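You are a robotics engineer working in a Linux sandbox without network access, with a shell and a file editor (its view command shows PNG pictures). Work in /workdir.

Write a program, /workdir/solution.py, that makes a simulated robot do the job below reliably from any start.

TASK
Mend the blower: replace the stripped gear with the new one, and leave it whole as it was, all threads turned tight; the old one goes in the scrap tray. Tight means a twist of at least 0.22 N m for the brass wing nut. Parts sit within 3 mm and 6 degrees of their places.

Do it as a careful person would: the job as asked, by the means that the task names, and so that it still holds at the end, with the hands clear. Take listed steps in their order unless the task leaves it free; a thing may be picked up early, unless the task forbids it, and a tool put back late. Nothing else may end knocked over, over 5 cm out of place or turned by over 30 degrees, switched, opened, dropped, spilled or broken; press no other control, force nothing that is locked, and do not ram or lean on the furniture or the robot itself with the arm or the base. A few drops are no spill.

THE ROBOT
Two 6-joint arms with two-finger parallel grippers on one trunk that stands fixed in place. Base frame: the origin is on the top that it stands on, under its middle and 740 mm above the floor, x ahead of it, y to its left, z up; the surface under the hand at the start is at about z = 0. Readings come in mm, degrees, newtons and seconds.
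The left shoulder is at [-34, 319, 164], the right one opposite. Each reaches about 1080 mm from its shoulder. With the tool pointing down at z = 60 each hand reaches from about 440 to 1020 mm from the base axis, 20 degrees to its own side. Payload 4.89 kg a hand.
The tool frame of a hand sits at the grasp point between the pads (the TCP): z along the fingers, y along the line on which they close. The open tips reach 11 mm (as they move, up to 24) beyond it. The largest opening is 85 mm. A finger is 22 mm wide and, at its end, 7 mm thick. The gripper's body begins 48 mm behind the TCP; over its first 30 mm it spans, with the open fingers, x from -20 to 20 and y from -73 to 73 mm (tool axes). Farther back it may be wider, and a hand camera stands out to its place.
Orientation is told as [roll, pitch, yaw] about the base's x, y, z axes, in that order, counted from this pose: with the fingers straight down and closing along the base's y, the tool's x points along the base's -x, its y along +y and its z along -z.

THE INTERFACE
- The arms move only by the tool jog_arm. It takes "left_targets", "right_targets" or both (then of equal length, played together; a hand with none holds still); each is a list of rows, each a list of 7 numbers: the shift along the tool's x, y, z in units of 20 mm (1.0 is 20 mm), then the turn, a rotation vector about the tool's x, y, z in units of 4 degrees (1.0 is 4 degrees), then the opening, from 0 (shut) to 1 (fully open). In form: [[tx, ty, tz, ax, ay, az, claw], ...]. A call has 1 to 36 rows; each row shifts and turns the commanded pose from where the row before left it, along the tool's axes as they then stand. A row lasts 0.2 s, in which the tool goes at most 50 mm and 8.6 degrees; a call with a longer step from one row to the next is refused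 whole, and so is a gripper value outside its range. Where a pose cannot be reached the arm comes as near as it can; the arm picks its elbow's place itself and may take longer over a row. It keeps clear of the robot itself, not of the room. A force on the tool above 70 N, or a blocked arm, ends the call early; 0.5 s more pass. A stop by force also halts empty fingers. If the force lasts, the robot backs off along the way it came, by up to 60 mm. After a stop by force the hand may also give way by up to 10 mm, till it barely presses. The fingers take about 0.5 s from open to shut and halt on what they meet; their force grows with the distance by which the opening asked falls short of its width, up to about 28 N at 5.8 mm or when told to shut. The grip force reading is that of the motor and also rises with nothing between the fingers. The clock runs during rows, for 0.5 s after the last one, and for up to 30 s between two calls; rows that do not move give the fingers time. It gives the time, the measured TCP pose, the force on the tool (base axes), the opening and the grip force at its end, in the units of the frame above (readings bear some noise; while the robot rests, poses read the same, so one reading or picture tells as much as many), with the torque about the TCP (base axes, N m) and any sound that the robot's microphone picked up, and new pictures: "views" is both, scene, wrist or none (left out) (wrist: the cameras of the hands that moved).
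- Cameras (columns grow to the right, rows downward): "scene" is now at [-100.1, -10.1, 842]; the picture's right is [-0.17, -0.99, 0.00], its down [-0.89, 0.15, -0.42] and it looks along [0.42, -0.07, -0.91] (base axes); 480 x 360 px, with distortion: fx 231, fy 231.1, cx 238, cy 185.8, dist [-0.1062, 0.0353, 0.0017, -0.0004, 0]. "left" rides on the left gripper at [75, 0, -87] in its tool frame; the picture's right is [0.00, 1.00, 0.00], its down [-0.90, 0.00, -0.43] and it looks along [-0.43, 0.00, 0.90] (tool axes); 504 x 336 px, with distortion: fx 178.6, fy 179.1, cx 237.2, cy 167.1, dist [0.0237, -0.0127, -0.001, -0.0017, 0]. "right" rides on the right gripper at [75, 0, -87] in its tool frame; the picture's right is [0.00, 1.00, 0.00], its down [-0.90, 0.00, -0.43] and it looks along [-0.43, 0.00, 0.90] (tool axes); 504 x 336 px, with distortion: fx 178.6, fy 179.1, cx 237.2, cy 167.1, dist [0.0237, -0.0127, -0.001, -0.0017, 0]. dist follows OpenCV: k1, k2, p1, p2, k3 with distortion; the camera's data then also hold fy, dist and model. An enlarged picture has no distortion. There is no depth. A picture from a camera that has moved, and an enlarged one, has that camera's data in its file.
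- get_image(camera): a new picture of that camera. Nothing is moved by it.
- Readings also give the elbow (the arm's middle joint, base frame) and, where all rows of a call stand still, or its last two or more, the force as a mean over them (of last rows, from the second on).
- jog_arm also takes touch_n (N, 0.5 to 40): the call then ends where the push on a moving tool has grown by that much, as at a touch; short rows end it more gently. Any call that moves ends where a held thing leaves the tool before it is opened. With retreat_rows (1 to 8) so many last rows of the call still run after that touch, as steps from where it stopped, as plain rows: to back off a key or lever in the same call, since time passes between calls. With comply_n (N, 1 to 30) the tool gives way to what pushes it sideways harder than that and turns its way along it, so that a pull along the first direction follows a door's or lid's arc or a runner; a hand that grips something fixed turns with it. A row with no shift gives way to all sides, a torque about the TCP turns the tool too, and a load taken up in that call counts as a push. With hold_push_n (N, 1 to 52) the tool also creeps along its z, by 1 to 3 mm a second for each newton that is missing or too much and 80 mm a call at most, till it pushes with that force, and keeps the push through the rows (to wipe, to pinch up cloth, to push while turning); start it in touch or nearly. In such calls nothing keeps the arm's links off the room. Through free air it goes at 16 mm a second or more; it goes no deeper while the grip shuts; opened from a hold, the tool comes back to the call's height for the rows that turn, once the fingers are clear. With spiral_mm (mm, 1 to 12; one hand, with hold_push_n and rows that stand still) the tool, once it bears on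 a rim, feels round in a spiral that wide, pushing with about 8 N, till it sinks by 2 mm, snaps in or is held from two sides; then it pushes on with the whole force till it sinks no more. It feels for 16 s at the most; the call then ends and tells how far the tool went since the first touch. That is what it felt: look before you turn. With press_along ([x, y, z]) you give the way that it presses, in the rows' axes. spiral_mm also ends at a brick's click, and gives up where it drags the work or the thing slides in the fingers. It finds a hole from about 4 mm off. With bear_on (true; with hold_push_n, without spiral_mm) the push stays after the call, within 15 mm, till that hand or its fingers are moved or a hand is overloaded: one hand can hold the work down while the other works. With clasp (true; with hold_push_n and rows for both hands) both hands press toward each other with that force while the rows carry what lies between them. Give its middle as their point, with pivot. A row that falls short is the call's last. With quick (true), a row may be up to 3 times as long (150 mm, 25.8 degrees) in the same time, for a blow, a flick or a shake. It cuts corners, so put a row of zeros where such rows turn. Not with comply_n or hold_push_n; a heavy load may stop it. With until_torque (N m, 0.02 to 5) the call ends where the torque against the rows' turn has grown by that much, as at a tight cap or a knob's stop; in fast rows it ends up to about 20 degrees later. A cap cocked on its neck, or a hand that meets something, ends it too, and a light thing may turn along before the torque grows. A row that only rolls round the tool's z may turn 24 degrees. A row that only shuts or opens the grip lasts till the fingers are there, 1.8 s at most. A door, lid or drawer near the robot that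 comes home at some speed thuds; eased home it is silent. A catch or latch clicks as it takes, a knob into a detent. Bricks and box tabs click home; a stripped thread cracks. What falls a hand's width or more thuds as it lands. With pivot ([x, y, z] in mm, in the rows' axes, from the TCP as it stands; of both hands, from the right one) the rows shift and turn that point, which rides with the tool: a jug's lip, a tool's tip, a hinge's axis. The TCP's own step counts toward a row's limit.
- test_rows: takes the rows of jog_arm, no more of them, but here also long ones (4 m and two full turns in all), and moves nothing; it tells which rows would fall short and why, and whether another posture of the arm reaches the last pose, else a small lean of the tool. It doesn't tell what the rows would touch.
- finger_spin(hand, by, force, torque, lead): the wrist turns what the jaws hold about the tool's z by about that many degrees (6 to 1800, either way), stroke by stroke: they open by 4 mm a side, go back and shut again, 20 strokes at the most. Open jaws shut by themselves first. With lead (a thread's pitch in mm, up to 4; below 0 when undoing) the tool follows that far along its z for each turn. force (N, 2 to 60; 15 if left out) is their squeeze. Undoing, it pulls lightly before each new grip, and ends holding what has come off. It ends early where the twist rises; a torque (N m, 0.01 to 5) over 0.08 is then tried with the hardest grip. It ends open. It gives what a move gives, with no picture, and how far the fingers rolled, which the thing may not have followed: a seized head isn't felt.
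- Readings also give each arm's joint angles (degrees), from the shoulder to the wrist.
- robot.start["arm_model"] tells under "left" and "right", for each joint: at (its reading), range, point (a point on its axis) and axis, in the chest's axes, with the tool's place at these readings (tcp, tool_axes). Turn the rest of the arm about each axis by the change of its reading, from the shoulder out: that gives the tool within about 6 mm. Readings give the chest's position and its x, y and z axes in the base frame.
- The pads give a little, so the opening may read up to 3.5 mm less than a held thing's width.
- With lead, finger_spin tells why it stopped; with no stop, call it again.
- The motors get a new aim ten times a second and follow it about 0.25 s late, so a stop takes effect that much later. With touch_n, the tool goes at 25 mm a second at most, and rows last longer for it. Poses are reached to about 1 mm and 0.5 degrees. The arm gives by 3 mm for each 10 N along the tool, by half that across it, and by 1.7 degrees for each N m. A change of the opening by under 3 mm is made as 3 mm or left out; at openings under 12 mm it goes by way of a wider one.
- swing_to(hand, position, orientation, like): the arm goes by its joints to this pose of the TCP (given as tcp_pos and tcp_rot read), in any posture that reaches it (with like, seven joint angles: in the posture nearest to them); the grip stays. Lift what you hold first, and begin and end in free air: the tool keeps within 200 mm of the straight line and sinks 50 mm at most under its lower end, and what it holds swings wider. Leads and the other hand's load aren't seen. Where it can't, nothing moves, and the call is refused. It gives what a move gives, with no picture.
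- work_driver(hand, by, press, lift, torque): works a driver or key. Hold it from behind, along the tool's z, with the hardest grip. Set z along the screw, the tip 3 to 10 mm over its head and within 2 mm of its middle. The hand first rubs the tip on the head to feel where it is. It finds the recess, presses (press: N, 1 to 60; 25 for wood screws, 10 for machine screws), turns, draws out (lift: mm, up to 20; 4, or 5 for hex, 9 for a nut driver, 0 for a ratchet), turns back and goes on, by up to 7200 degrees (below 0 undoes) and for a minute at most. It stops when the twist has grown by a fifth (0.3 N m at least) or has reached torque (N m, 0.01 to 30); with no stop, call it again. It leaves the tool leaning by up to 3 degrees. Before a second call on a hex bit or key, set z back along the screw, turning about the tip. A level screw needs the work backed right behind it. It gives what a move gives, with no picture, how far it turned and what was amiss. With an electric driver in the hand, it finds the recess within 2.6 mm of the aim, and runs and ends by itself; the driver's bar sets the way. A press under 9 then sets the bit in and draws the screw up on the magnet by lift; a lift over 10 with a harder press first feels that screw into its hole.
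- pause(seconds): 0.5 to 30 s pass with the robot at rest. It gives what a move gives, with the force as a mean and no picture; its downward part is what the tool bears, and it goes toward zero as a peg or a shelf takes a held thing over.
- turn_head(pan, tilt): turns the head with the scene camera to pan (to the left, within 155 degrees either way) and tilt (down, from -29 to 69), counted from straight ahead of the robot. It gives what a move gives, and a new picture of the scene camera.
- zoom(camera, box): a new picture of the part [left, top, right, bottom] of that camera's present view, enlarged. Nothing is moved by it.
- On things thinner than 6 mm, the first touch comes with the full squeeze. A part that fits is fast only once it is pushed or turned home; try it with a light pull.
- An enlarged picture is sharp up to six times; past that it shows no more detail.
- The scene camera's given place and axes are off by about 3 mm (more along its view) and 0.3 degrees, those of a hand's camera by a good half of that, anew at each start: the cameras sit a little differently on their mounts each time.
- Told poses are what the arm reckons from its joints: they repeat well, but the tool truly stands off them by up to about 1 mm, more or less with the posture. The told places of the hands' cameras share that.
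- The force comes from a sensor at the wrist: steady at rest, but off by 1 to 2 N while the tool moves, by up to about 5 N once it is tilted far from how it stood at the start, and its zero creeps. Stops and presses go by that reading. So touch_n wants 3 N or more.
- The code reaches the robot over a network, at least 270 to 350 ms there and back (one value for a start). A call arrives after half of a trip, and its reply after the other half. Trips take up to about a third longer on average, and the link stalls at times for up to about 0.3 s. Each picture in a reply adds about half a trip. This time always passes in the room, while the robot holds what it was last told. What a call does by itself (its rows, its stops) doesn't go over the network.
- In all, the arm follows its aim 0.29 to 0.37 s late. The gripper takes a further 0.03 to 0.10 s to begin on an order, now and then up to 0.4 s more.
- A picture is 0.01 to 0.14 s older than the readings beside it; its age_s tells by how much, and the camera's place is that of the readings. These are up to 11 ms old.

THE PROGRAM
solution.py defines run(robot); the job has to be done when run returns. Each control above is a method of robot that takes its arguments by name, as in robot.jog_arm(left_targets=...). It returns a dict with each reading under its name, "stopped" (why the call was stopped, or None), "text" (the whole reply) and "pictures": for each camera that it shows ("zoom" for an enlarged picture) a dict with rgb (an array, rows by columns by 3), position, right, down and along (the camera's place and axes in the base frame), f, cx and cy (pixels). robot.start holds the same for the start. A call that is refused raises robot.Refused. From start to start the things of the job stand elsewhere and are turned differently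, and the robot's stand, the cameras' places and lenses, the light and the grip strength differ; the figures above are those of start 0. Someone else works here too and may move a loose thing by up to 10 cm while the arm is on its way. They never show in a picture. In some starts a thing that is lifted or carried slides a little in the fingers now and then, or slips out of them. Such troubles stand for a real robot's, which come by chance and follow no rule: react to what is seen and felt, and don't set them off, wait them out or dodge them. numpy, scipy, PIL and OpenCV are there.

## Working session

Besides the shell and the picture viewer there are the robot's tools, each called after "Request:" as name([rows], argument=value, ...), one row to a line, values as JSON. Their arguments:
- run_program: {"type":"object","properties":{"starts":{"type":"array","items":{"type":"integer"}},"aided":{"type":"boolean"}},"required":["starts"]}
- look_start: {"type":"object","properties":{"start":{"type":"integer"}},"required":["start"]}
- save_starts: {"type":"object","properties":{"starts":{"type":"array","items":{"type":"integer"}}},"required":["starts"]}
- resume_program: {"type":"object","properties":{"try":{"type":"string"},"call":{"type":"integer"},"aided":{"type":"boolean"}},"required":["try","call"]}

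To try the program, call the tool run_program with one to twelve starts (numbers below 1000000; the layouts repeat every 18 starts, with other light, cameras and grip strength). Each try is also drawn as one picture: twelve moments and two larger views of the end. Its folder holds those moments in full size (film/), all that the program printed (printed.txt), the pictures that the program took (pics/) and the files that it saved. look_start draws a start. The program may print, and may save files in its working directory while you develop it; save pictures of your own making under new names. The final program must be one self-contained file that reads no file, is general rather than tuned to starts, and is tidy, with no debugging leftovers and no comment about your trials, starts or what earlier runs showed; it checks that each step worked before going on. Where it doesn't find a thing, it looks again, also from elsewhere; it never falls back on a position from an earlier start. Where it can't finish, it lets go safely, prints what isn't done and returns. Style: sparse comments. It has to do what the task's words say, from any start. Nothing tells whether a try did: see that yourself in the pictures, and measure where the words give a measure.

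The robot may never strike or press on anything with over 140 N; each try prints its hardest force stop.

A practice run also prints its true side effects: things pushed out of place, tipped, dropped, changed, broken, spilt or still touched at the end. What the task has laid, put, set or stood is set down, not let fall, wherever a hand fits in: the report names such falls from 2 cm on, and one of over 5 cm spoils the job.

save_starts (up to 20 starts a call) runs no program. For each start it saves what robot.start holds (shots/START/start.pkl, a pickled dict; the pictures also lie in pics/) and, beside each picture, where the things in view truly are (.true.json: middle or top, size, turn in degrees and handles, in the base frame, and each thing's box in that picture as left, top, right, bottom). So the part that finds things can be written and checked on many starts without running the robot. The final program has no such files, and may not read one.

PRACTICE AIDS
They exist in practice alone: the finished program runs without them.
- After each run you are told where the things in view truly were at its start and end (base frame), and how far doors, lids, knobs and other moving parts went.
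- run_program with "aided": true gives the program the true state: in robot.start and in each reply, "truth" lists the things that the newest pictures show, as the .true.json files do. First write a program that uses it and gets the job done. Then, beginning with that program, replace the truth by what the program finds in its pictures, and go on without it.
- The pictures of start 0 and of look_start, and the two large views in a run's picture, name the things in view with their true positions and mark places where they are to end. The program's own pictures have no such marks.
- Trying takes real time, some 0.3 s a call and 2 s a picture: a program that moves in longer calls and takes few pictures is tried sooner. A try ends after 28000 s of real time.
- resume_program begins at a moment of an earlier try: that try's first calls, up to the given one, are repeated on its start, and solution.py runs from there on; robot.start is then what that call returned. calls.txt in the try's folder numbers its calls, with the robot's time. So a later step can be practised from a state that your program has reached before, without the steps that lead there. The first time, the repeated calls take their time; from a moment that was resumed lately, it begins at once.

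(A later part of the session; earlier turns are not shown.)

```bash
cd /workdir && cat src/a_geometry.py src/b_shapes.py src/c_parts.py src/d_kinematics.py
```

```text
"""Replace the stripped gear of the forge blower and put the blower together again."""
import functools
import itertools

import cv2
import numpy as np
from scipy.optimize import minimize
from scipy.spatial.distance import cdist
from scipy.spatial.transform import Rotation

# ---------------------------------------------------------------- frames (mm, degrees)

UP = np.array([0.0, 0.0, 1.0])
FLIP = np.diag([-1.0, 1.0, -1.0, 1.0])


def frame(x=0.0, y=0.0, z=0.0, yaw=0.0, pitch=0.0, roll=0.0):
    angles = np.radians([yaw, pitch, roll])
    (cy, cp, cr), (sy, sp, sr) = np.cos(angles), np.sin(angles)
    return np.array([[cy * cp, cy * sp * sr - sy * cr, cy * sp * cr + sy * sr, x],
                     [sy * cp, sy * sp * sr + cy * cr, sy * sp * cr - cy * sr, y],
                     [-sp, cp * sr, cp * cr, z],
                     [0, 0, 0, 1]])


def inv(T):
    out = np.eye(4)
    out[:3, :3] = T[:3, :3].T
    out[:3, 3] = -T[:3, :3].T @ T[:3, 3]
    return out


def apply(T, points):
    return np.asarray(points, float) @ T[:3, :3].T + T[:3, 3]


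def nudged(T, step):
    """T shifted (mm) and turned (rotation vector, degrees) in its own axes."""
    D = np.eye(4)
    D[:3, :3] = Rotation.from_rotvec(step[3:], degrees=True).as_matrix()
    D[:3, 3] = step[:3]
    return T @ D


def step_between(A, B):
    D = inv(A) @ B
    return np.r_[D[:3, 3], Rotation.from_matrix(D[:3, :3]).as_rotvec(degrees=True)]


def raised(T, dz):
    return frame(z=dz) @ T


def yaw_of(T):
    return float(np.degrees(np.arctan2(T[1, 0], T[0, 0])))


def tilt_of(T):
    return float(np.degrees(np.arccos(np.clip(T[2, 2], -1, 1))))


def wrap(angle, period=360.0):
    return (angle + period / 2) % period - period / 2


def norm(v):
    return float(np.linalg.norm(v))


def unit(v):
    return v / np.maximum(np.linalg.norm(v, axis=-1, keepdims=True), 1e-9)


def attitudes(step, period, most_tilt):
    """Rotations about step degrees apart, for a shape that repeats round its z with that period."""
    return [frame(yaw=toward, pitch=tilt) @ frame(yaw=yaw - toward)
            for tilt in np.linspace(0, most_tilt, round(most_tilt / step) + 1)
            for toward in np.linspace(0, 360, max(1, round(360 * np.sin(np.radians(tilt)) / step)), endpoint=False)
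            for yaw in np.linspace(0, period, max(2, round(period / step)), endpoint=False)]


# ---------------------------------------------------------------- shapes

def ring(r, z, x=0.0, y=0.0, n=24):
    a = np.arange(n) * 2 * np.pi / n
    return np.c_[x + r * np.cos(a), y + r * np.sin(a), np.full(n, float(z))]


def outline(x0, x1, y0, y1, z, r=0.0):
    """A rectangle with rounded corners."""
    points = []
    for k, (x, y) in enumerate([(x1 - r, y1 - r), (x0 + r, y1 - r), (x0 + r, y0 + r), (x1 - r, y0 + r)]):
        for a in np.radians(90 * k + (np.linspace(0, 90, 5) if r else np.zeros(1))):
            points.append([x + r * np.cos(a), y + r * np.sin(a), z])
    return np.array(points)


class Shape:
    """Convex solids and drawn lines, with the edges that a camera can see of them."""

    def __init__(self):
        self.edges = np.zeros((0, 13))
        self.solids = []
        self.corners = np.zeros((0, 3))

    def _edges(self, a, b, n1, n2, crease):
        rows = np.c_[a, b, np.broadcast_to(n1, a.shape), np.broadcast_to(n2, a.shape), np.broadcast_to(crease, len(a))]
        self.edges = np.vstack([self.edges, rows])

    def solid(self, low, high, foot=True, top=True, sides=True):
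        low, high = np.array(low, float), np.array(high, float)
        middle = (low.mean(0) + high.mean(0)) / 2
        low2, high2 = np.roll(low, -1, 0), np.roll(high, -1, 0)
        walls = unit(np.cross(low2 - low + high2 - high, high - low))
        walls *= np.sign(np.sum(walls * (low - middle), 1))[:, None]
        planes = [np.c_[walls, np.sum(walls * low, 1)]]
        for rim, rim2, drawn in ((low, low2, foot), (high, high2, top)):
            cap = unit(np.cross(rim, rim2).sum(0))
            cap *= np.sign(cap @ (rim[0] - middle))
            planes.append([[*cap, cap @ rim[0]]])
            if drawn is not None:
                self._edges(rim, rim2, walls, cap, drawn)
        if sides:
            before = np.roll(walls, 1, 0)
            self._edges(low, high, walls, before, np.sum(walls * before, 1) < 0.8)
        self.solids.append(np.vstack(planes))
        self.corners = np.vstack([self.corners, low, high])
        return self

    def box(self, x0, x1, y0, y1, z0, z1, r=0.0, **drawn):
        return self.solid(outline(x0, x1, y0, y1, z0, r), outline(x0, x1, y0, y1, z1, r), **drawn)

    def round(self, r0, z0, r1, z1, x=0.0, y=0.0, **drawn):
        return self.solid(ring(r0, z0, x, y), ring(r1, z1, x, y), **drawn)

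    def barrel(self, profile, x):
        """A smooth round body, from its radii and heights."""
        for k, (low, high) in enumerate(zip(profile, profile[1:])):
            self.round(*low, *high, x, foot=None if k else True, top=True if high is profile[-1] else None)
            if k:
                rim = ring(*low, x)
                self._edges(rim, np.roll(rim, -1, 0), self.solids[-2][:-2, :3], self.solids[-1][:-2, :3], False)
        return self

    def line(self, points, normal=UP, closed=True):
        points = np.array(points, float)
        ends = np.roll(points, -1, 0)
        n = len(points) - (not closed)
        self._edges(points[:n], ends[:n], np.array(normal, float), np.array(normal, float), True)
        self.corners = np.vstack([self.corners, points])
        return self

    def add(self, other, T=np.eye(4), drawn=True):
        R = T[:3, :3]
        if drawn:
            e = other.edges
            self._edges(apply(T, e[:, :3]), apply(T, e[:, 3:6]), e[:, 6:9] @ R.T, e[:, 9:12] @ R.T, e[:, 12])
        for planes in other.solids:
            normals = planes[:, :3] @ R.T
            self.solids.append(np.c_[normals, planes[:, 3] + normals @ T[:3, 3]])
        self.corners = np.vstack([self.corners, apply(T, other.corners)])
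        return self

    def hides(self, points, eye, grown=-0.25):
        hidden = np.zeros(len(points), bool)
        rays = eye - points
        for planes in self.solids:
            depth = planes[:, 3] + grown - points @ planes[:, :3].T
            slope = rays @ planes[:, :3].T
            t = depth / np.where(np.abs(slope) < 1e-9, 1e-9, slope)
            enter = np.where(slope <= -1e-9, t, 0).max(1)
            leave = np.where(slope > -1e-9, t, 1).min(1)
            hidden |= np.maximum(enter, 0) < np.minimum(leave, 1)
        return hidden

    def heights(self, spots):
        """How high the solids reach over those spots."""
        top = np.zeros(len(spots))
        for planes in self.solids:
            under = planes[:, 2] < -1e-6
            levels = (planes[:, 3] - spots @ planes[:, :2].T) / np.where(under, planes[:, 2], np.maximum(planes[:, 2], 1e-6))
            roof = levels[:, ~under].min(1)
            top = np.where(roof > levels[:, under].max(1), np.maximum(top, roof), top)
        return top

    def depth(self, points):
        """How deep the points reach into the solids or the table; below zero, they keep off by about that much."""
        return max([-points[:, 2].min(), *((planes[:, 3] - points @ planes[:, :3].T).min(1).max() for planes in self.solids)])

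    def dots(self, apart):
        """Points along all edges."""
        return np.vstack([np.linspace(e[:3], e[3:6], int(norm(e[3:6] - e[:3]) / apart) + 1, endpoint=False) for e in self.edges])

    def seen_from(self, eye, count):
        """About so many points on the edges that are in sight, and their directions."""
        e = self.edges
        to_eye = unit(eye - (e[:, :3] + e[:, 3:6]) / 2)
        f1, f2 = np.sum(e[:, 6:9] * to_eye, 1), np.sum(e[:, 9:12] * to_eye, 1)
        keep = (f1 * f2 < 0) | ((e[:, 12] > 0) & (np.maximum(f1, f2) > 0.05))
        a, d = e[keep, :3], e[keep, 3:6] - e[keep, :3]
        if not keep.any():
            return a, d
        length = np.linalg.norm(np.cross(d, to_eye[keep]), axis=1)
        run = np.r_[0, np.cumsum(length)]
        at = (np.arange(count) + 0.5) / count * run[-1]
        k = np.clip(np.searchsorted(run, at) - 1, 0, len(a) - 1)
        points = a[k] + d[k] * ((at - run[k]) / length[k])[:, None]
        shown = ~self.hides(points, eye)
        return points[shown], unit(d[k])[shown]


# ---------------------------------------------------------------- the things of the job
# The blower's frame stands on the table under the stud, with x toward the crank's shaft.

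SHAFT, PINION, NUT_DOWN, GEARING = 57.5, -37.5, 102.0, 28 / 18


def toothed(count, disc, tip, z0, z1, half):
    shape = Shape().round(disc, z0, disc, z1, foot=False, sides=False)
    side = np.array([[disc - 0.3, half], [tip - 2.2, 0.85 * half], [tip, 0.45]])
    plan = np.vstack([side * [1, -1], side[::-1]])
    tooth = Shape().solid(np.c_[plan, np.full(6, z0)], np.c_[plan, np.full(6, z1 - 1.2)], foot=False)
    for k in range(count):
        shape.add(tooth, frame(yaw=360 / count * k))
    return shape


def gear_shape():
    shape = toothed(18, 19.65, 24.73, 1, 12, 1.7).round(12.03, 12, 12.03, 25).line(ring(5.1, 25))
    return shape.line(ring(5.1, 1), -UP).line(ring(19.65, 1), -UP)


def cover_shape():
    shape = Shape().box(-66, 106, -48, 48, 0, 4, 9, foot=False).box(-16.9, 72.6, -12.9, 12.9, 4, 20, 6.7)
    return shape.line(ring(4.6, 20)).line(ring(7.5, 20, SHAFT))


def nut_shape():
    x, z = np.array([[7, 2.5], [17.2, 6.2], [19.95, 12.7], [19.95, 21.2], [13.9, 21.2], [7, 13.6]]).T
    wing = Shape().solid(np.c_[x, np.full(6, -2.3), z], np.c_[x, np.full(6, 2.3), z])
    hub = Shape().round(9.7, 0, 7.57, 12.4).line(ring(4.2, 12.4)).line(ring(4.2, 0), -UP)
    return hub.add(wing).add(wing, frame(yaw=180))


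def crank_shape():
    shape = Shape().box(-9.9, 9.9, -9.9, 9.9, 0, 17.65, 3.9).line(outline(-5.1, 5.1, -5.1, 5.1, 17.65))
    return shape.box(9, 91.3, -6.8, 6.8, 7.4, 13.1).barrel([(9.3, 15), (11, 36), (10.9, 53), (8.1, 62)], 83.4)


def walls(x0, x1, y0, y1, z0, z1, thick):
    shape = Shape().box(x0, x0 + thick, y0 + 4, y1 - 4, z0, z1).box(x1 - thick, x1, y0 + 4, y1 - 4, z0, z1)
    return shape.box(x0 + 4, x1 - 4, y0, y0 + thick, z0, z1).box(x0 + 4, x1 - 4, y1 - thick, y1, z0, z1)


def tray_shape():
    shape = Shape().add(walls(-63.5, 63.5, -48.5, 48.5, 0, 22.5, 3).box(-62, 62, -47, 47, 0, 3), drawn=False)
    return shape.line(outline(-65, 65, -50, 50, 23.2, 8)).line(outline(-64, 64, -49, 49, 1, 8))


def leaflet_shape():
    face = np.array([[0, -210, 1], [0, 210, 1], [134, 210, 265], [134, -210, 265]])
    stand = Shape().solid(outline(1, 195, -209, 209, 0), outline(135, 140, -209, 209, 264))
    return Shape().line(face, normal=(-0.89, 0, 0.45)).add(stand, drawn=False)


def housing_shape(covered):
    shape = Shape().box(SHAFT - 4.46, SHAFT + 4.46, -4.46, 4.46, 124.6, 139.5, foot=None, top=False)
    shape.line(outline(SHAFT - 3.15, SHAFT + 3.15, -3.15, 3.15, 140.7)).round(6.9, 75, 6.9, 124.6, SHAFT, foot=None)
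    shape.round(4, 53, 4, 114.5, foot=None, top=False).line(ring(3.15, 116))
    if not covered:
        shape.add(walls(-65, 105, -47, 47, 52, 80, 3), drawn=False)
        shape.line(outline(-66.3, 106, -47.6, 47.6, 81.5, 9)).line(outline(-61.5, 101.5, -43.1, 43.1, 81.5, 5))
        shape.round(12.2, 66, 12.2, 75.2, SHAFT).line(ring(32.15, 66, SHAFT, n=36))
        shape.round(9.05, 66, 9.05, 79, PINION).line(ring(4.4, 79, PINION)).line(ring(12.15, 66, PINION))
    return shape


def fan_shape():
    mouth = ring(23, 0)[:, [2, 0, 1]] + [-143, 64.4, 23.3]
    shape = Shape().round(71, 0, 71, 45, -33.6, -3.3, foot=False, top=False, sides=False)
    return shape.solid(mouth, mouth + [103, 0, 0], top=None)


def fingertip(gap):
    """How far the tips reach beyond the TCP."""
    return 11 + 57.15 * (np.sqrt(1 - ((gap / 2 - 5.2) / 57.15) ** 2) - 0.757)


def gripper_shape(gap):
    """What the gripper hides from its camera, in the tool's frame."""
    tip = fingertip(gap)
    finger = Shape().box(-11, 11, gap / 2, gap / 2 + 7, tip - 38, tip)
    finger.solid(outline(-8, 8, gap / 2 + 5, gap / 2 + 14, tip - 15), outline(-14, 14, gap / 2 + 2, gap / 2 + 24, tip - 44))
    finger.solid(outline(-14, 14, gap / 2 + 2, gap / 2 + 30, tip - 42), outline(-20, 20, 5, 73, -70))
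    return Shape().box(-38, 38, -42, 42, -140, -62).add(finger).add(finger, frame(yaw=180))


class Thing:
    """Something that stands on the table; boxes (x0, x1, y0, y1, z0, z1) enclose it."""

    def __init__(self, name, shape, boxes, colour=None, period=360):
        self.name, self.shape, self.colour, self.period = name, shape, colour, period
        self.boxes = np.array(boxes, float)
        self.corners = np.array([c for box in self.boxes for c in itertools.product(box[:2], box[2:4], box[4:])])
        self.middle = (self.corners.min(0) + self.corners.max(0)) / 2
        self.radius = np.linalg.norm((self.corners - self.middle)[:, :2], axis=1).max()
        self.rest = np.eye(4)
        self.pose, self.lost, self.astray = None, False, False

    def distances(self, balls):
        local = apply(inv(self.pose), balls[:, :3])[:, None]
        outside = np.maximum(self.boxes[:, 0::2] - local, local - self.boxes[:, 1::2])
        return np.linalg.norm(np.maximum(outside, 0), axis=2).min(1) - balls[:, 3]

    def alike(self, pose):
        return [pose @ frame(yaw=yaw) for yaw in range(0, 360, self.period)]


class Part(Thing):
    """A part of the blower.

    seat, draw: where it is set on, and how far it slides on. grip, width, opening, turns: how it is held when upright.
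    sites: where it may be pinched when astray; the first is the middle of its colour, give or take spread.
    rolls: the other ways in which it can lie on the table. tumbles: how it may lie on other things.
    clarity: the evidence that a good picture of it gives.
    """

    def __init__(self, *thing, seat, draw, grip, width, opening, turns, balls, sites, rolls, tumbles, clarity,
                 spread=14, rest=np.eye(4)):
        super().__init__(*thing)
        self.seat, self.draw, self.clarity, self.rest = seat, draw, clarity, rest
        self.grip, self.width, self.opening, self.turns, self.balls = grip, width, opening, turns, balls
        self.sites, self.tumbles, self.spread, self.fell = np.array(sites, float), tumbles, spread, None
        self.lies = [rest, *(raised(T, -apply(T, self.shape.corners)[:, 2].min()) for T in (frame(roll=r) for r in rolls))]

    def grasp(self, turn, lean=0.0):
        """The tool's pose in the part's frame."""
        tips = raised(frame(*self.grip, yaw=turn, pitch=lean), 11 * abs(np.sin(np.radians(lean))))
        return tips @ FLIP @ frame(z=-fingertip(self.width))


class Blower(Thing):
    """The housing, with the parts that are on it now and their poses in its frame."""

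    def __init__(self, parts):
        super().__init__('blower', None, [[-105, 38, -75, 90, 0, 46], [-143, -40, 41, 88, 0, 47], [-4, 4, -4, 4, 0, 116],
                                          [-66, 106, -48, 48, 0, 83], [50, 65, -7, 7, 0, 141]], 'green')
        self.parts, self.rough = parts, None
        self.update()

    def update(self):
        covered = any(part.name == 'cover' for part in self.parts)
        self.shape, self.rough = housing_shape(covered), fan_shape().add(housing_shape(covered))
        for part, local in self.parts.items():
            if not (covered and 'gear' in part.name):
                # The crank may stand turned, so it doesn't serve to measure the housing.
                self.shape.add(part.shape, local, drawn=part.name != 'crank')
                self.rough.add(part.shape, local)
            if self.pose is not None:
                part.pose = self.pose @ local
        inside = Shape().box(-64, 104, -46, 46, 40, 82 if covered else 53, 8)
        self.rough.add(inside.round(35, 53, 35, 65.5, SHAFT).round(15, 53, 15, 65.5, PINION), drawn=False)


def chain(a, b, radius, n):
    """Balls (x, y, z, r) in a row, standing for something long."""
    return np.c_[np.linspace(a, b, n), np.full(n, float(radius))]


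def make_leaflet():
    return Thing('leaflet', leaflet_shape(), [[z / 2, 195, -210, 210, 0, z + 22] for z in range(0, 265, 22)])


def make_tray():
    sides = [[-65, -61, -50, 50, 0, 24], [61, 65, -50, 50, 0, 24], [-65, 65, -50, -46, 0, 24], [-65, 65, 46, 50, 0, 24]]
    return Thing('scrap tray', tray_shape(), [[-65, 65, -50, 50, 0, 3], *sides], 'red', 180)


def make_gear(name, colour, clarity):
    return Part(name, gear_shape(), [[-23, 23, -23, 23, 0, 25]], colour, 20, seat=frame(z=54), draw=62,
                grip=(0, 0, 14), width=24, opening=42, turns=range(0, 360, 20),
                balls=np.c_[ring(14, 12, n=6), np.full(6, 12)],
                sites=[(0, 0, 7), (0, 0, 18)], rolls=(90, 132, 180), tumbles=attitudes(13, 20, 180), clarity=clarity)


def make_cover():
    return Part('cover', cover_shape(), [[-66, 106, -48, 48, 0, 4], [-17, 73, -13, 13, 4, 20]], 'green', 360,
                seat=frame(z=82), draw=59, grip=(24, 0, 6.5), width=26, opening=47, turns=(0, 180),
                balls=np.vstack([chain([-52, y, 8], [92, y, 8], 18, 6) for y in (-32, 32)]),
                sites=[(22, 0, 12), (5, 0, 12), (42, 0, 12)], rolls=(), tumbles=attitudes(9, 360, 45), clarity=0.65,
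                spread=50)


def make_nut():
    return Part('wing nut', nut_shape(), [[-21, 21, -9, 9, 0, 21]], 'gold', 180, seat=frame(z=110), draw=6,
                grip=(0, 0, 4.5), width=41.6, opening=52, turns=(90, 270), balls=chain([-12, 0, 11], [12, 0, 11], 11, 2),
                sites=[(0, 0, 8), (0, 0, 16)], rolls=(-105, 180), tumbles=attitudes(22, 180, 180), clarity=0.65)


def make_crank():
    return Part('crank', crank_shape(), [[-10, 92, -10, 10, 0, 18], [72, 95, -12, 12, 0, 62]], 'brown', 360,
                seat=frame(SHAFT, 0, 124.7), draw=16, grip=(0, 0, 2.5), width=19.9, opening=44, turns=(0, 180),
                balls=np.vstack([chain([0, 0, 11], [84, 0, 11], 12, 6), chain([84, 0, 30], [84, 0, 52], 13, 2)]),
                sites=[(83.4, 0, 38), (45, 0, 11), (0, 0, 9)], rolls=(90, -90), tumbles=attitudes(15, 360, 180),
                clarity=0.65, rest=frame(z=0.8, pitch=5.3))


# ---------------------------------------------------------------- the arms' geometry

UPPER, FORE, WRIST, ASIDE, TOOL = 425.0, 392.0, 100.0, 134.0, 242.1
JOINTS = np.array([[-165, 165], [-90, 107], [20, 155], [-60, 265], [-172, 172]])
MAST = np.vstack([chain([0, 0, 0], [0, 0, 170], 48, 4), chain([-25, 0, 200], [-190, 0, 850], 35, 12),
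                  chain([-110, -30, 850], [-110, 30, 850], 60, 2)])
HAND = np.vstack([chain([0, -42, -64], [0, 42, -64], 30, 3), chain([0, 0, -100], [0, 0, -262], 45, 5),
                  [[78, 0, -98, 30]]])
NO_LOAD = np.zeros((0, 4))


def finger_balls(gap):
    return np.array([[x, side * (gap / 2 + y), z, r] for side in (-1, 1)
                     for x, y, z, r in ((-6, 3.5, 17, 6), (6, 3.5, 17, 6), (0, 4, 0, 12), (0, 10, -25, 16))])


class Linkage:
    """One arm in its elbow-up posture. The left arm is the mirror image of the right."""

    def __init__(self, base):
        self.base = np.array(base, float)
        self.side = -np.sign(base[1])
        self.mirror = np.diag([1.0, self.side, 1.0, 1.0])
        self.foot = chain([*base[:2], 20], self.base, 72, 4)

    def local(self, T):
        return self.mirror @ frame(*-self.base) @ T @ self.mirror

    def polar(self, T):
        """Swing of the arm, the wrist's distance and height, the tool's lean (2) and its roll."""
        L = self.local(T)
        centre = L[:3, 3] - TOOL * L[:3, 2]
        radius = max(np.hypot(*centre[:2]), ASIDE + 1e-3)
        swing = wrap(np.degrees(np.arctan2(centre[1], centre[0]) - np.arcsin(ASIDE / radius)))
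        R = (frame(yaw=-swing) @ L @ FLIP)[:3, :3]
        sideways, forward, turn = Rotation.from_matrix(R).as_euler('XYZ', degrees=True)[[0, 1, 2]]
        return np.array([swing, np.sqrt(radius ** 2 - ASIDE ** 2), centre[2], sideways, forward, -turn])

    def pose(self, polar):
        swing, out, height, sideways, forward, roll = polar
        lean = frame(roll=sideways) @ frame(pitch=forward) @ frame(yaw=-roll)
        L = frame(yaw=swing) @ frame(out, ASIDE, height) @ lean @ FLIP @ frame(z=TOOL)
        return frame(*self.base) @ self.mirror @ L @ self.mirror

    def links(self, polar):
        """Balls round the links from the shoulder to the wrist, or None out of reach."""
        swing, out, height, sideways, forward, roll = polar
        down = -(frame(roll=sideways) @ frame(pitch=forward))[:3, 2]
        ahead = unit(np.cross(down, [0, 1, 0]))
        centre = np.array([out, ASIDE, height])
        wrist = centre - WRIST * ahead
        span = np.hypot(wrist[0], wrist[2])
        bend = (span ** 2 - UPPER ** 2 - FORE ** 2) / (2 * UPPER * FORE)
        if abs(bend) >= 1:
            return None
        bend = np.arccos(bend)
        rise = np.arctan2(wrist[0], wrist[2]) - np.arctan2(FORE * np.sin(bend), UPPER + FORE * np.cos(bend))
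        angles = np.r_[swing, np.degrees([rise, bend, rise + bend + np.arctan2(ahead[2], ahead[0])]), roll]
        if np.any(angles < JOINTS[:, 0]) or np.any(angles > JOINTS[:, 1]):
            return None
        elbow, y = UPPER * np.array([np.sin(rise), 0, np.cos(rise)]), np.array([0, 1.0, 0])
        wrist = wrist * [1, 0, 1]
        balls = np.vstack([chain(60 * y, 152 * y, 62, 3), chain(138 * y, elbow + 138 * y, 54, 8)[1:],
                           chain(elbow + 150 * y, elbow, 60, 3), chain(elbow, wrist, 42, 9)[1:],
                           chain(wrist + 45 * y, wrist + ASIDE * y, 44, 2),
                           chain(wrist + ASIDE * y - 18 * ahead, centre, 44, 3)])
        balls[:, :3] = apply(frame(*self.base) @ self.mirror @ frame(yaw=swing), balls[:, :3])
        return balls


def carried(T, balls):
    return np.c_[apply(T, balls[:, :3]), balls[:, 3]]


def room_between(a, b):
    return float((cdist(a[:, :3], b[:, :3]) - a[:, None, 3] - b[None, :, 3]).min())
```

```bash
cd /workdir && cat src/e_vision.py src/e_wtable.py src/f_arm.py src/g_space.py
```

```text
# ---------------------------------------------------------------- finding shapes in pictures

class Picture:
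    """A picture with its camera. mount is the camera's correction, shared by all its pictures."""

    def __init__(self, data, mount=np.zeros(6), screen=None):
        self.rgb, self.mount, self.screen = data['rgb'], mount, screen
        self.told = frame(*data['position'])
        self.told[:3, :3] = Rotation.from_matrix(np.c_[data['right'], data['down'], data['along']]).as_matrix()
        self.focal = float(data['f']), float(data.get('fy', data['f']))
        self.centre = float(data['cx']), float(data['cy'])
        self.lens = [float(k) for k in data.get('dist', [])]
        self.size = np.array(self.rgb.shape[1::-1])
        log = np.log(self.rgb.astype(np.float32) + 15)
        layers = [log.mean(2), 1.5 * (log[..., 0] - log[..., 1]), 1.2 * (log[..., 2] - log[..., 1])]
        self.layers = cv2.GaussianBlur(np.dstack(layers), (0, 0), 0.9)

    @property
    def eye(self):
        return nudged(self.told, self.mount)

    def project(self, x, y, z):
        """Column and row of points in the camera's frame."""
        z = np.maximum(z, 1)
        x, y = x / z, y / z
        if any(self.lens):
            k1, k2, p1, p2 = self.lens[:4]
            x, y = np.clip(x, -2, 2), np.clip(y, -2, 2)
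            r2 = x * x + y * y
            radial = 1 + k1 * r2 + k2 * r2 * r2
            x, y = x * radial + 2 * p1 * x * y + p2 * (r2 + 2 * x * x), y * radial + p1 * (r2 + 2 * y * y) + 2 * p2 * x * y
        return x * self.focal[0] + self.centre[0], y * self.focal[1] + self.centre[1]

    def pixels(self, points, eye=None):
        return np.stack(self.project(*np.moveaxis(apply(inv(self.eye if eye is None else eye), points), -1, 0)), -1)

    def shows(self, pixels, border=4):
        return np.all((pixels > border) & (pixels < self.size - 1 - border), axis=-1)

    def scale(self, point):
        """Pixels to a millimetre there."""
        return self.focal[0] / max(apply(inv(self.eye), point)[2], 1.0)

    def trace(self, shape, pose, count, screened=True):
        """Points (in the shape's frame) on the edges in sight, with their pixels and the edges' normals."""
        eye = self.eye[:3, 3]
        points, along = shape.seen_from(apply(inv(pose), eye), count)
        pixels = self.pixels(apply(pose, points))
        tangent = unit(self.pixels(apply(pose, points + 0.1 * along)) - pixels)
        keep = np.ones(len(points), bool)
        if screened:
            keep = self.shows(pixels)
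            if self.screen is not None:
                keep &= ~self.screen.hides(apply(pose, points), eye, grown=1.2)
        return points[keep], pixels[keep], tangent[keep] @ [[0, -1], [1, 0]]

    def crossings(self, pixels, normals, reach):
        """Where edges lie along the normals, and how plain they are (0 to 1)."""
        steps = np.arange(-reach - 2, reach + 3)
        line = pixels[:, None] + normals[:, None] * steps[None, :, None]
        profile = 0
        for aside in (-2, 0, 2):
            at = (line + aside * (normals @ [[0, 1], [-1, 0]])[:, None]).astype(np.float32)
            profile = profile + cv2.remap(self.layers, at, None, cv2.INTER_LINEAR, borderMode=cv2.BORDER_REPLICATE)
        slope = np.linalg.norm(profile[:, 2:] - profile[:, :-2], axis=2) / 6
        a, b, c = slope[:, :-2], slope[:, 1:-1], slope[:, 2:]
        peak = (b > a) & (b >= c)
        return steps[2:-2] + peak * 0.5 * (a - c) / np.minimum(a - 2 * b + c, -1e-9), peak * plainness(b)

    def edge_maps(self, spread):
        """For each of eight directions, how much nearer an edge is than in the surroundings."""
        dx, dy = (cv2.Sobel(self.layers, cv2.CV_32F, *order, ksize=3) / 8 for order in ((1, 0), (0, 1)))
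        xx, yy, xy = (dx * dx).sum(2), (dy * dy).sum(2), (dx * dy).sum(2)
        angle, slope = 0.5 * np.arctan2(2 * xy, xx - yy), np.sqrt(xx + yy)
        u, v = np.meshgrid(*(np.arange(n, dtype=np.float32) for n in self.size))
        edge = plainness(slope)
        for side in (-1, 1):
            edge *= slope >= cv2.remap(slope, u + side * np.cos(angle), v + side * np.sin(angle), cv2.INTER_LINEAR)
        maps = []
        for k in range(8):
            one = (edge * np.cos(angle - k * np.pi / 8) ** 12).astype(np.float32)
            near = np.minimum(cv2.GaussianBlur(one, (0, 0), spread) * 2.5 * spread, 1)
            maps.append(near - 0.7 * cv2.GaussianBlur(near, (0, 0), 3 * spread + 4))
        maps = np.array(maps)
        maps[:, [0, -1]] = 0
        return maps


def plainness(slope):
    return slope ** 2 / (slope ** 2 + 0.015 ** 2) * np.minimum(1, (slope / 0.06) ** 0.3)


def evidence(picture, shape, pose):
    """The share of the shape's edges that the picture shows at this pose, beyond what chance gives."""
    _, pixels, normals = picture.trace(shape, pose, 400)
    if len(pixels) < 40:
        return 0.0
    slack = max(1.0, 0.3 * picture.scale(apply(pose, shape.corners.mean(0))))
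    offsets, weights = picture.crossings(pixels, normals, int(9 * slack))
    hits = [(weights * np.exp(-0.5 * (offsets / slack - k) ** 2)).max(1).mean() for k in (0, -7, -4, 4, 7)]
    return float(hits[0] - np.mean(hits[1:]))


def fit(views, pose, doubt, start=2.0, about=np.eye(4), mount_doubt=None):
    """Lay the shapes' edges onto those in the pictures; views are pairs of a picture and a shape.

    doubt: how far (3 mm, 3 degrees) the pose may be off, along the axes of about (in the shape's frame).
    start: how far (mm) the edges may be off at first. With mount_doubt the camera's mount is found too.
    """
    spread = np.r_[doubt, mount_doubt if mount_doubt is not None else []]
    mount, first = views[0][0].mount, views[0][0].mount.copy()
    prior, x = np.diag(1 / spread ** 2), np.zeros(len(spread))

    def placed(values):
        return nudged(pose @ about, values[:6]) @ inv(about)

    def project(picture, points, values):
        eye = nudged(picture.told, first + values[6:]) if mount_doubt is not None else None
        return picture.pixels(apply(placed(values), points), eye)

    scale = np.mean([p.scale(apply(pose, s.corners.mean(0))) for p, s in views])
    last = max(1.1, 0.22 * scale)
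    for slack in np.r_[np.geomspace(np.clip(start * scale, 2 * last, 14), last, 7), last]:
        slopes, offsets, weights = [], [], []
        for picture, shape in views:
            points, pixels, normals = picture.trace(shape, placed(x), 450)
            if len(points) < 10:
                continue
            moved = [project(picture, points, x + 0.01 * e) - pixels for e in np.eye(len(x))]
            slopes.append(np.sum(np.array(moved) * normals, 2).T / 0.01)
            offset, weight = picture.crossings(pixels, normals, int(3 * slack) + 1)
            offsets.append(offset)
            weights.append(weight)
        if not slopes:
            break
        J, offsets, weights = np.vstack(slopes), np.vstack(offsets), np.vstack(weights)
        step = np.zeros(len(x))
        for _ in range(6):
            share = weights * np.exp(-0.5 * ((offsets - (J @ step)[:, None]) / slack) ** 2)
            total = share.sum(1)
            aim = (share * offsets).sum(1) / np.maximum(total, 1e-9)
            JW = J.T * (total / (total + 0.15) * np.minimum(share.max(1) + 0.2, 1)) / (4 * slack ** 2)
            step = np.linalg.solve(JW @ J + prior, JW @ aim - prior @ x)
        x = x + step
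        if mount_doubt is not None:
            mount[:] = first + x[6:]
    return placed(x)


ON_TABLE = np.array([8, 8, 0.3, 0.1, 0.1, 10])


def grid(centre, reach, step):
    axis = np.arange(-int(reach / step), int(reach / step) + 1) * step
    spots = np.stack(np.meshgrid(axis, axis), -1).reshape(-1, 2)
    return spots[np.linalg.norm(spots, axis=1) <= reach + 1e-6] + np.asarray(centre)[:2]


def matches(picture, maps, shape, attitude, shifts):
    """How well the shape's edges lie on those of the maps, for each shift of it."""
    centre = shifts.mean(0)
    points, _, normals = picture.trace(shape, frame(*centre) @ attitude, 120, screened=False)
    if not len(points):
        return np.zeros(len(shifts))
    seen = inv(picture.eye)
    local = np.float32(apply(seen @ attitude, points).T)[:, None] + np.float32(seen[:3, :3] @ shifts.T)[..., None]
    u, v = picture.project(*local)
    turn = np.round(np.arctan2(normals[:, 1], normals[:, 0]) / np.pi * 8) % 8
    height = maps.shape[1]
    row = np.clip(v, 0, height - 1) + np.float32(turn * height)
    return cv2.remap(maps.reshape(8 * height, -1), u, row, cv2.INTER_NEAREST).mean(1)


def search(pictures, shape, spots, step, yaws, rest=np.eye(4), tries=4):
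    """The pose on the table that the pictures bear out best, and its evidence."""
    middle = np.r_[spots.mean(0), apply(rest, shape.corners)[:, 2].mean()]
    shifts = np.c_[spots, np.zeros(len(spots))]
    patch = np.unique(np.round((spots - middle[:2]) / 90), axis=0, return_inverse=True)[1].ravel()
    scores = np.zeros((len(yaws), len(spots)))
    for picture in pictures:
        maps = picture.edge_maps(max(1.2, 0.6 * step * picture.scale(middle)))
        for (i, yaw), k in itertools.product(enumerate(yaws), range(patch.max() + 1)):
            scores[i, patch == k] += matches(picture, maps, shape, frame(yaw=yaw) @ rest, shifts[patch == k])
    found = []
    for _ in range(tries):
        i, k = np.unravel_index(scores.argmax(), scores.shape)
        pose = fit([(picture, shape) for picture in pictures], frame(*spots[k], 0, yaws[i]) @ rest, ON_TABLE, 0.7 * step,
                   about=inv(rest))
        found.append((pose, np.mean([evidence(picture, shape, pose) for picture in pictures])))
        alike = np.abs(wrap(np.asarray(yaws) - yaws[i])) < 15
        scores[np.ix_(alike, np.linalg.norm(spots - spots[k], axis=1) < 2.5 * step)] = -2
    return max(found, key=lambda one: one[1])


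def search_freely(pictures, shape, turns, shifts, step):
    """Likely poses, with their evidence, of a shape that may be turned in any of those ways."""
    maps = [picture.edge_maps(max(1.2, 0.6 * step * picture.scale(shifts.mean(0)))) for picture in pictures]
    leads = []
    for attitude in turns:
        above = shifts[shifts[:, 2] + apply(attitude, shape.corners)[:, 2].min() > -2 * step]
        if len(above):
            scores = sum(matches(picture, one, shape, attitude, above) for picture, one in zip(pictures, maps))
            leads.append((scores.max(), frame(*above[scores.argmax()]) @ attitude))
    views, about = [(picture, shape) for picture in pictures], frame(*shape.corners.mean(0))
    for _, pose in sorted(leads, key=lambda lead: -lead[0])[:24]:
        for start in (step, step / 2):
            pose = fit(views, pose, [5, 5, 5, 10, 10, 10], start, about)
        yield pose, np.mean([evidence(picture, shape, pose) for picture in pictures])


# ---------------------------------------------------------------- the table

CELL = 4.0
CELLS = np.stack(np.meshgrid(np.arange(-260, 900, CELL), np.arange(-860, 860, CELL), indexing='ij'), -1)
MIDDLE = (np.abs(CELLS[..., 0] - 250) < 180) & (np.abs(CELLS[..., 1]) < 480)


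def disc(radius):
    return cv2.getStructuringElement(cv2.MORPH_ELLIPSE, (2 * int(radius / CELL) + 1,) * 2)


def cell_of(points):
    index = np.round((np.asarray(points)[..., :2] - CELLS[0, 0]) / CELL).astype(int)
    return tuple(np.moveaxis(np.clip(index, 0, np.array(CELLS.shape[:2]) - 1), -1, 0))


def tints(picture, z):
    """The picture laid over the table's cells, as masks for the colours that matter."""
    pixels = picture.pixels(np.dstack([CELLS, np.full(CELLS.shape[:2], z)]))
    rgb = cv2.remap(cv2.GaussianBlur(picture.rgb.astype(np.float32), (0, 0), 0.7), pixels.astype(np.float32), None,
                    cv2.INTER_LINEAR)
    seen = picture.shows(pixels, 1)
    red, green, blue = np.log(cv2.GaussianBlur(rgb, (0, 0), 0.8) + 3).transpose(2, 0, 1)
    # Sun and shade change the warmth of a colour, but hardly its leaning to green.
    warmth, greenness = red - blue, green - 0.52 * red - 0.48 * blue
    usual = seen & MIDDLE if np.sum(seen & MIDDLE) > 500 else seen
    shade = np.percentile(warmth[usual], 25)
    greenness -= np.median(greenness[usual])
    warmer, bluer, redder = (layer - cv2.GaussianBlur(layer, (0, 0), 10) for layer in (warmth, blue, red - green))
    glare = (rgb.max(2) > 240) & (green - blue > 0.02)
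    return {'seen': seen,
            'table': seen & ((cv2.GaussianBlur(greenness, (0, 0), 1.3) > -0.02) & (warmth > -0.2) | glare),
            'green': seen & (greenness > 0.012) & (red - green < shade / 2 - 0.11) & (warmth > -0.22),
            'red': seen & (greenness < -0.18) & (warmth > 0.2),
            'brown': seen & (greenness > -0.13) & (warmer > 0.07) & (redder > 0.05) & (bluer < -0.02),
            'gold': seen & (greenness > -0.07) & (warmth > shade + 0.1) & (warmer > 0.12) & (bluer < -0.08)}


def patches(mask, least):
    """The cells of each patch with at least that area (mm2), the largest first."""
    count, labels, stats, _ = cv2.connectedComponentsWithStats(cv2.morphologyEx(np.uint8(mask), cv2.MORPH_CLOSE, disc(8)))
    areas = stats[:, cv2.CC_STAT_AREA] * CELL ** 2
    return [labels == k for k in sorted(range(1, count), key=lambda k: -areas[k]) if areas[k] >= least]


class Table:
    """How far inside the table's edges each cell lies, and how far from anything that isn't bare table."""

    def __init__(self, picture, balls):
        masks = tints(picture, 0)
        top = patches(cv2.morphologyEx(np.uint8(masks['table'] | masks['red']), cv2.MORPH_OPEN, disc(26)), 0)[0]
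        for hole in patches(~top, 0):
            top |= hole & (hole.sum() * CELL ** 2 < 30000)
        eye, hidden = picture.eye[:3, 3], np.uint8(~masks['seen'])
        for *centre, radius in balls[balls[:, 2] < 450]:
            grown = eye[2] / (eye[2] - centre[2])
            cv2.circle(hidden, [int(k) for k in cell_of(eye + (centre - eye) * grown)[::-1]],
                       int(radius * grown / CELL), 1, -1)
        votes = np.where(top, 1, np.where(hidden, -0.02, -0.3))[::3, ::3]
        middle, size, turn = cv2.minAreaRect(np.float32(CELLS[top]))
        box = np.r_[middle, np.divide(size, 2), 10 * turn]
        for soft in (60, 15):
            box = minimize(lambda b: -np.sum(votes * np.tanh(self.depth(CELLS[::3, ::3], b) / soft)), box).x
        self.box = box  #dbg
        self.within = self.depth(CELLS, box)
        self.bare = np.minimum(self.within, cv2.distanceTransform(np.uint8(top), cv2.DIST_L2, 5) * CELL)

    @staticmethod
    def depth(cells, box):
        """How far inside the box (middle, half sizes, turn in tenths of a degree) the cells lie."""
        return np.min(box[2:4] - np.abs((cells - box[:2]) @ frame(yaw=box[4] / 10)[:2, :2]), axis=-1)

    def room(self, balls):
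        """Beyond the table's edges, things may stand as high as the leaflet."""
        aside = self.within[cell_of(balls)] - balls[:, 3] + 20
        return float(np.maximum(aside, balls[:, 2] - balls[:, 3] - 275).min())


# ---------------------------------------------------------------- talking to the robot

class Stuck(Exception):
    """A step can't be done as planned."""


class Link:
    """Makes the robot's calls and keeps the newest readings."""

    def __init__(self, robot):
        self.robot, self.readings = robot, robot.start

    def __call__(self, control, **arguments):
        try:
            reply = getattr(self.robot, control)(**arguments)
        except self.robot.Refused as refusal:
            raise Stuck(f'{control} was refused: {refusal}')
        if 'left_tcp_pos' in reply:
            self.readings = reply
        return reply

    def zoom(self, camera, whole, points, margin, screen=None):
        """An enlarged picture of the points, given the camera's whole view."""
        pixels = whole.pixels(points)
        pad = margin * whole.scale(np.mean(points, axis=0))
        low, high = np.clip(pixels.min(0) - pad, 0, whole.size), np.clip(pixels.max(0) + pad, 0, whole.size)
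        size = whole.size * np.clip(np.max((high - low) / whole.size), 1 / 6, 0.8)
        corner = np.clip((low + high - size) / 2, 0, whole.size - size)
        reply = self('zoom', camera=camera, box=[int(v) for v in (*corner, *(corner + size))])
        return Picture(reply['pictures']['zoom'], whole.mount, screen)


class Arm(Linkage):
    PARK = np.array([45.0, 100, 763, 0, 0, 0])

    def __init__(self, name, link):
        start = link.readings
        super().__init__(np.add(start['arm_model'][name]['point'][0], start['chest position']))
        self.name, self.link = name, link
        self.opening = 85.0
        self.held, self.hold, self.idle_twist = None, None, 0.0
        self.camera = Picture(start['pictures'][name], np.zeros(6))
        self.bracket = inv(self.at) @ self.camera.told
        self.calibrated = False

    def reading(self, what):
        return np.array(self.link.readings[f'{self.name}_{what}'], float)

    @property
    def at(self):
        return frame(*self.reading('tcp_pos'), *self.reading('tcp_rot')[::-1]) @ FLIP

    @property
    def gap(self):
        return float(self.reading('finger_gap'))

    @property
    def load(self):
        return carried(self.hold, self.held.balls) if self.held else NO_LOAD

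    @property
    def state(self):
        """What the hand is like on its way: the gap, the load and the part held."""
        return self.gap if self.held else max(self.gap, self.opening), self.load, self.held

    def fold(self):
        """Draw the hand up over the shoulder, which stays as it is."""
        swing = float(self.reading('joint angles')[0])
        T = self.pose([swing, *self.PARK[1:]]) @ FLIP
        self.link('swing_to', hand=self.name, position=T[:3, 3].tolist(), orientation=[0, 0, yaw_of(T)],
                  like=[swing, -20, 0, 42, 22, 90, 0])

    def row(self, step=np.zeros(6)):
        return [*(float(v) for v in np.asarray(step) / [20, 20, 20, 4, 4, 4]), self.opening / 85]

    def steps(self, way, pace, turn=8.0):
        """Poses along a way (of polar places), at most pace mm and turn degrees apart."""
        poses = [self.pose(way[0])]
        for a, b in zip(way, way[1:]):
            probe = [self.pose(a + (b - a) * t) for t in np.linspace(0, 1, 9)]
            moves = np.array([step_between(p, q) for p, q in zip(probe, probe[1:])])
            longest = np.linalg.norm(moves.reshape(-1, 2, 3), axis=2).max(0) * 8
            count = int(np.ceil(max(longest[0] / pace, longest[1] / turn) - 1e-3))
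            poses += [self.pose(a + (b - a) * (k + 1) / count) for k in range(count)]
        return poses

    def rows(self, way, pace, turn=8.0):
        poses = self.steps(way, pace, turn)
        return [self.row(step_between(a, b)) for a, b in zip(poses, poses[1:])] or [self.row()]

    def jog(self, rows, **options):
        """Run the rows; tells why they stopped early, if they did."""
        stopped = None
        while rows and not stopped:
            stopped = self.link('jog_arm', **{f'{self.name}_targets': rows[:36]}, **options)['stopped']
            rows = rows[36:]
        if self.held and self.opening == 0 and self.gap < 3:
            raise Stuck(f'the {self.held.name} has slipped out')
        return stopped

    def can(self, way):
        for pace in (60, 120, 240):
            rows = self.rows(way, pace, pace / 4)
            if len(rows) <= 36:
                return 'fall short' not in self.link('test_rows', **{f'{self.name}_targets': rows})['text']
        return False

    def follow(self, way, pace, turn=8.0):
        for _ in range(2):
            stopped = self.jog(self.rows(way, pace, turn) + [self.row()])
            off = norm(step_between(self.at, self.pose(way[-1]))[:3])
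            if stopped or off > 25:
                break
            if off < 5:
                return
            way = [self.polar(self.at), way[-1]]
        raise Stuck(f'the {self.name} hand did not arrive: {stopped or "it fell short"}')

    def move(self, goal, pace=15.0):
        self.follow([self.polar(self.at), self.polar(goal)], pace, 6.0)

    def settle(self, goal):
        for _ in range(2):
            off = step_between(self.at, goal)
            if max(norm(off[:3]), norm(off[3:])) > 0.75:
                self.move(goal, pace=5)

    def creep(self, by, touch, gently=12.0, way=UP):
        """Go that far along the way, the last stretch gently; tells whether the hand met something."""
        ahead = way @ self.at[:3, :3] * np.sign(by)
        rows, slow = [], min(abs(by), gently)
        for length, pace in ((abs(by) - slow, 5), (slow, 2)):
            count = int(np.ceil(length / pace))
            rows += [self.row(np.r_[ahead * length / count, 0, 0, 0]) for _ in range(count)]
        return bool(self.jog(rows + [self.row()], touch_n=touch))

    def grip(self, opening):
        self.opening = opening
        self.jog([self.row()])

    def rest(self):
        """The force on the tool, standing still."""
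        self.jog([self.row()] * 2)
        return self.reading('ft_force')

    def look(self, points, margin, screen):
        self.camera.told = self.at @ self.bracket
        screen.add(gripper_shape(self.gap), self.at, drawn=False)
        return self.link.zoom(self.name, self.camera, points, margin, screen)


# ---------------------------------------------------------------- keeping clear

class Space:
    """Finds poses and ways that keep an arm clear of the robot and of the things on the table."""

    def __init__(self, arms, things):
        self.arms, self.things, self.table = arms, things, None
        self.parked = {}

    def other(self, arm):
        return self.arms[arm is self.arms[0]]

    def note_parked(self, arm):
        self.parked[arm] = np.vstack([arm.links(arm.polar(arm.at)), arm.foot, carried(arm.at, HAND),
                                      carried(arm.at, finger_balls(85))])

    def rooms(self, arm, polar, gap, load, skipped=None, touched=()):
        """What is left of the margins: four on the robot, one for each thing, and the table's last."""
        rooms = np.full(len(self.things) + 5, 1000.0)
        links = arm.links(polar)
        if links is None:
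            return -rooms
        T = arm.pose(polar)
        hand, fingers, load = (carried(T, balls) for balls in (HAND, finger_balls(gap), load))
        body, own = np.vstack([links, hand, fingers, load]), np.vstack([links[:10], arm.foot])
        floor = min((balls[:, 2] - balls[:, 3]).min() for balls in (links, hand))
        rooms[:4] = (min(room_between(hand, own) - 32, room_between(links[-7:], arm.foot) - 32, floor - 5),
                     room_between(np.vstack([fingers, load]), own) - 20,
                     room_between(body, MAST) - 15, room_between(body, self.parked[self.other(arm)]) - 25)
        for k, thing in enumerate(self.things, 4):
            if thing.pose is None or thing is skipped:
                continue
            distances = thing.distances(body)
            rooms[k] = distances[:len(links)].min() - 15
            if thing not in touched:
                rooms[k] = min(rooms[k], distances.min() - 5)
            elif distances[len(links):][:len(hand)].min() < 0:
                rooms[k] = -1
        if self.table:
            rooms[-1] = self.table.room(np.vstack([links[-5:], hand, fingers, load]))
        return rooms

    def strain(self, arm, T, gap, load=NO_LOAD, skipped=None, touched=()):
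        """How ill the pose suits the arm; infinite where it can't be taken."""
        polar = arm.polar(T)
        rooms = self.rooms(arm, polar, gap, load, skipped, touched)
        if rooms[:-1].min() < 0:
            return np.inf
        stretched = arm.links(polar + [0, 25, 0, 0, 0, 0]) is None
        return np.clip(30 - rooms, 0, 60).sum() / 2 + 40 * stretched + (polar[5] / 45) ** 2

    def vantage(self, arm, point, height, roll=0.0):
        """A pose at that height from which the hand's camera sees the point, or None."""
        best, found = np.inf, None
        for spot in sorted(grid(point, 200, 50), key=lambda s: norm(s - point[:2])):
            polar = arm.polar(frame(*spot, height) @ FLIP)
            for turned in (0, 30, -30, 60, -60):
                cost = norm(spot - point[:2]) / 2 + abs(turned) / 2
                if cost < best:
                    T = arm.pose([*polar[:5], roll + turned])
                    cost += self.strain(arm, T, arm.gap if arm.held else 85, arm.load, arm.held)
                    cost += 3 * max(0, -self.table.room(carried(T, HAND))) if self.table else 0
                    if cost < best and self.passable(arm, arm.at, T, arm.state):
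                        best, found = cost, T
        return found

    @staticmethod
    def ways(arm, start, goal):
        def lifted(polar, z, out=None):
            polar = np.array([polar[0], out or polar[1], max(polar[2], z + TOOL - arm.base[2]), *polar[3:]])
            while arm.links(polar) is None and polar[1] > 400:
                polar[1] -= 20
            return polar

        yield [start, goal]
        for z in (130, 180, 240, 330, 430):
            yield [start, lifted(start, z), lifted(goal, z), goal]
        for z, out in [*itertools.product((130, 240, 330, 430), (420, 600, 320)), (560, 250), (685, 100)]:
            rise = min(z, 330)
            yield [start, lifted(start, rise), lifted(start, z, out), lifted(goal, z, out), lifted(goal, rise), goal]
        for z, (first, last) in itertools.product((180, 240, 330, 430), ((0, 0.7), (0.3, 1), (0.3, 0.7))):
            yield [start, *(lifted(start + (goal - start) * share, z) for share in (first, last)), goal]

    def routes(self, arm, start, goal, state):
        """Ways between polar places that keep clear, those with ample room first."""
        first, last = self.rooms(arm, start, *state), self.rooms(arm, goal, *state)
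        least = np.minimum(0, np.minimum(first, last) - 1)
        ample = np.r_[[4] * 4, [22] * len(self.things), 0]
        narrow = []
        for way in self.ways(arm, start, goal) if last[0] > -1000 else ():
            places, run = [start], [0.0]
            for a, b in zip(way, way[1:]):
                length = norm((b - a) * [np.radians(max(a[1], b[1]) + 100), 1, 1, 3, 3, 1.5])
                count = int(np.ceil(length / 20))
                places += [a + (b - a) * (k + 1) / count for k in range(count)]
                run += [run[-1] + length * (k + 1) / count for k in range(count)]
            lack = 0.0
            for place, gone in zip(places, run):
                rooms = self.rooms(arm, place, *state)
                if np.any(rooms[:-1] < least[:-1]) or rooms[0] <= -1000:
                    break
                wanted = np.minimum(ample, np.minimum(first + 0.3 * gone, last + 0.3 * (run[-1] - gone)))
                lack = max(lack, (wanted - rooms)[:-1].max(), (wanted[-1] - rooms[-1] - 20) / 4)
            else:
                if lack < 3:
                    yield way
                else:
                    narrow.append((lack + run[-1] / 300, way))
        yield from (way for _, way in sorted(narrow, key=lambda item: item[0]))

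    def passable(self, arm, start, goal, state):
        return next(self.routes(arm, arm.polar(start), arm.polar(goal), state), None) is not None

    def go(self, arm, goal, pace=30.0):
        """Move to the pose along a clear way; tells whether there is one."""
        for way in itertools.islice(self.routes(arm, arm.polar(arm.at), arm.polar(goal), arm.state), 6):
            if arm.can(way):
                print('  go', arm.name, np.round(goal[:3, 3]), np.round(way[-1]), len(way), round(max(w[2] for w in way) - 78))  #dbg
                arm.follow(way, pace)
                return True
            print('  refused way', [np.round(w) for w in way])  #dbg
        return False

    def park(self, arm):
        start = arm.polar(arm.at)
        for swing in (arm.PARK[0], (arm.PARK[0] + start[0]) / 2, start[0]):
            goal = np.r_[swing, arm.PARK[1:]]
            if norm(goal - start) < 12 or self.go(arm, arm.pose(goal), pace=45):
                return self.note_parked(arm)
        raise Stuck(f'no clear way to park the {arm.name} arm')

    def free_spots(self, arm, part, shared):
        """Places on the table to lay the part's middle, the roomiest first. Shared ones suit both arms."""
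        cells = CELLS[::5, ::5].reshape(-1, 2)
        points = np.c_[cells, np.full(len(cells), 10.0), np.zeros(len(cells))]
        free = [thing.distances(points) for thing in self.things if thing.pose is not None and thing is not part]
        free = np.min([*free, self.table.bare[cell_of(cells)] - 15], axis=0) - part.radius
        score = np.minimum(free, 75) - 0.04 * np.linalg.norm(cells - arm.at[:2, 3], axis=1)
        for one in self.arms:
            away = np.linalg.norm(cells - one.base[:2], axis=1)
            score -= np.maximum(0, np.maximum(480 - away, away - 780)) * (0.6 if one is arm or shared else 0.05)
        score -= 0.5 * np.maximum(0, 120 - cells[:, 0])
        score[free < min(10, 70 - part.radius)] = -np.inf
        while score.max() > -np.inf:
            spot = cells[score.argmax()]
            yield spot
            score[np.linalg.norm(cells - spot, axis=1) < 50] = -np.inf
```

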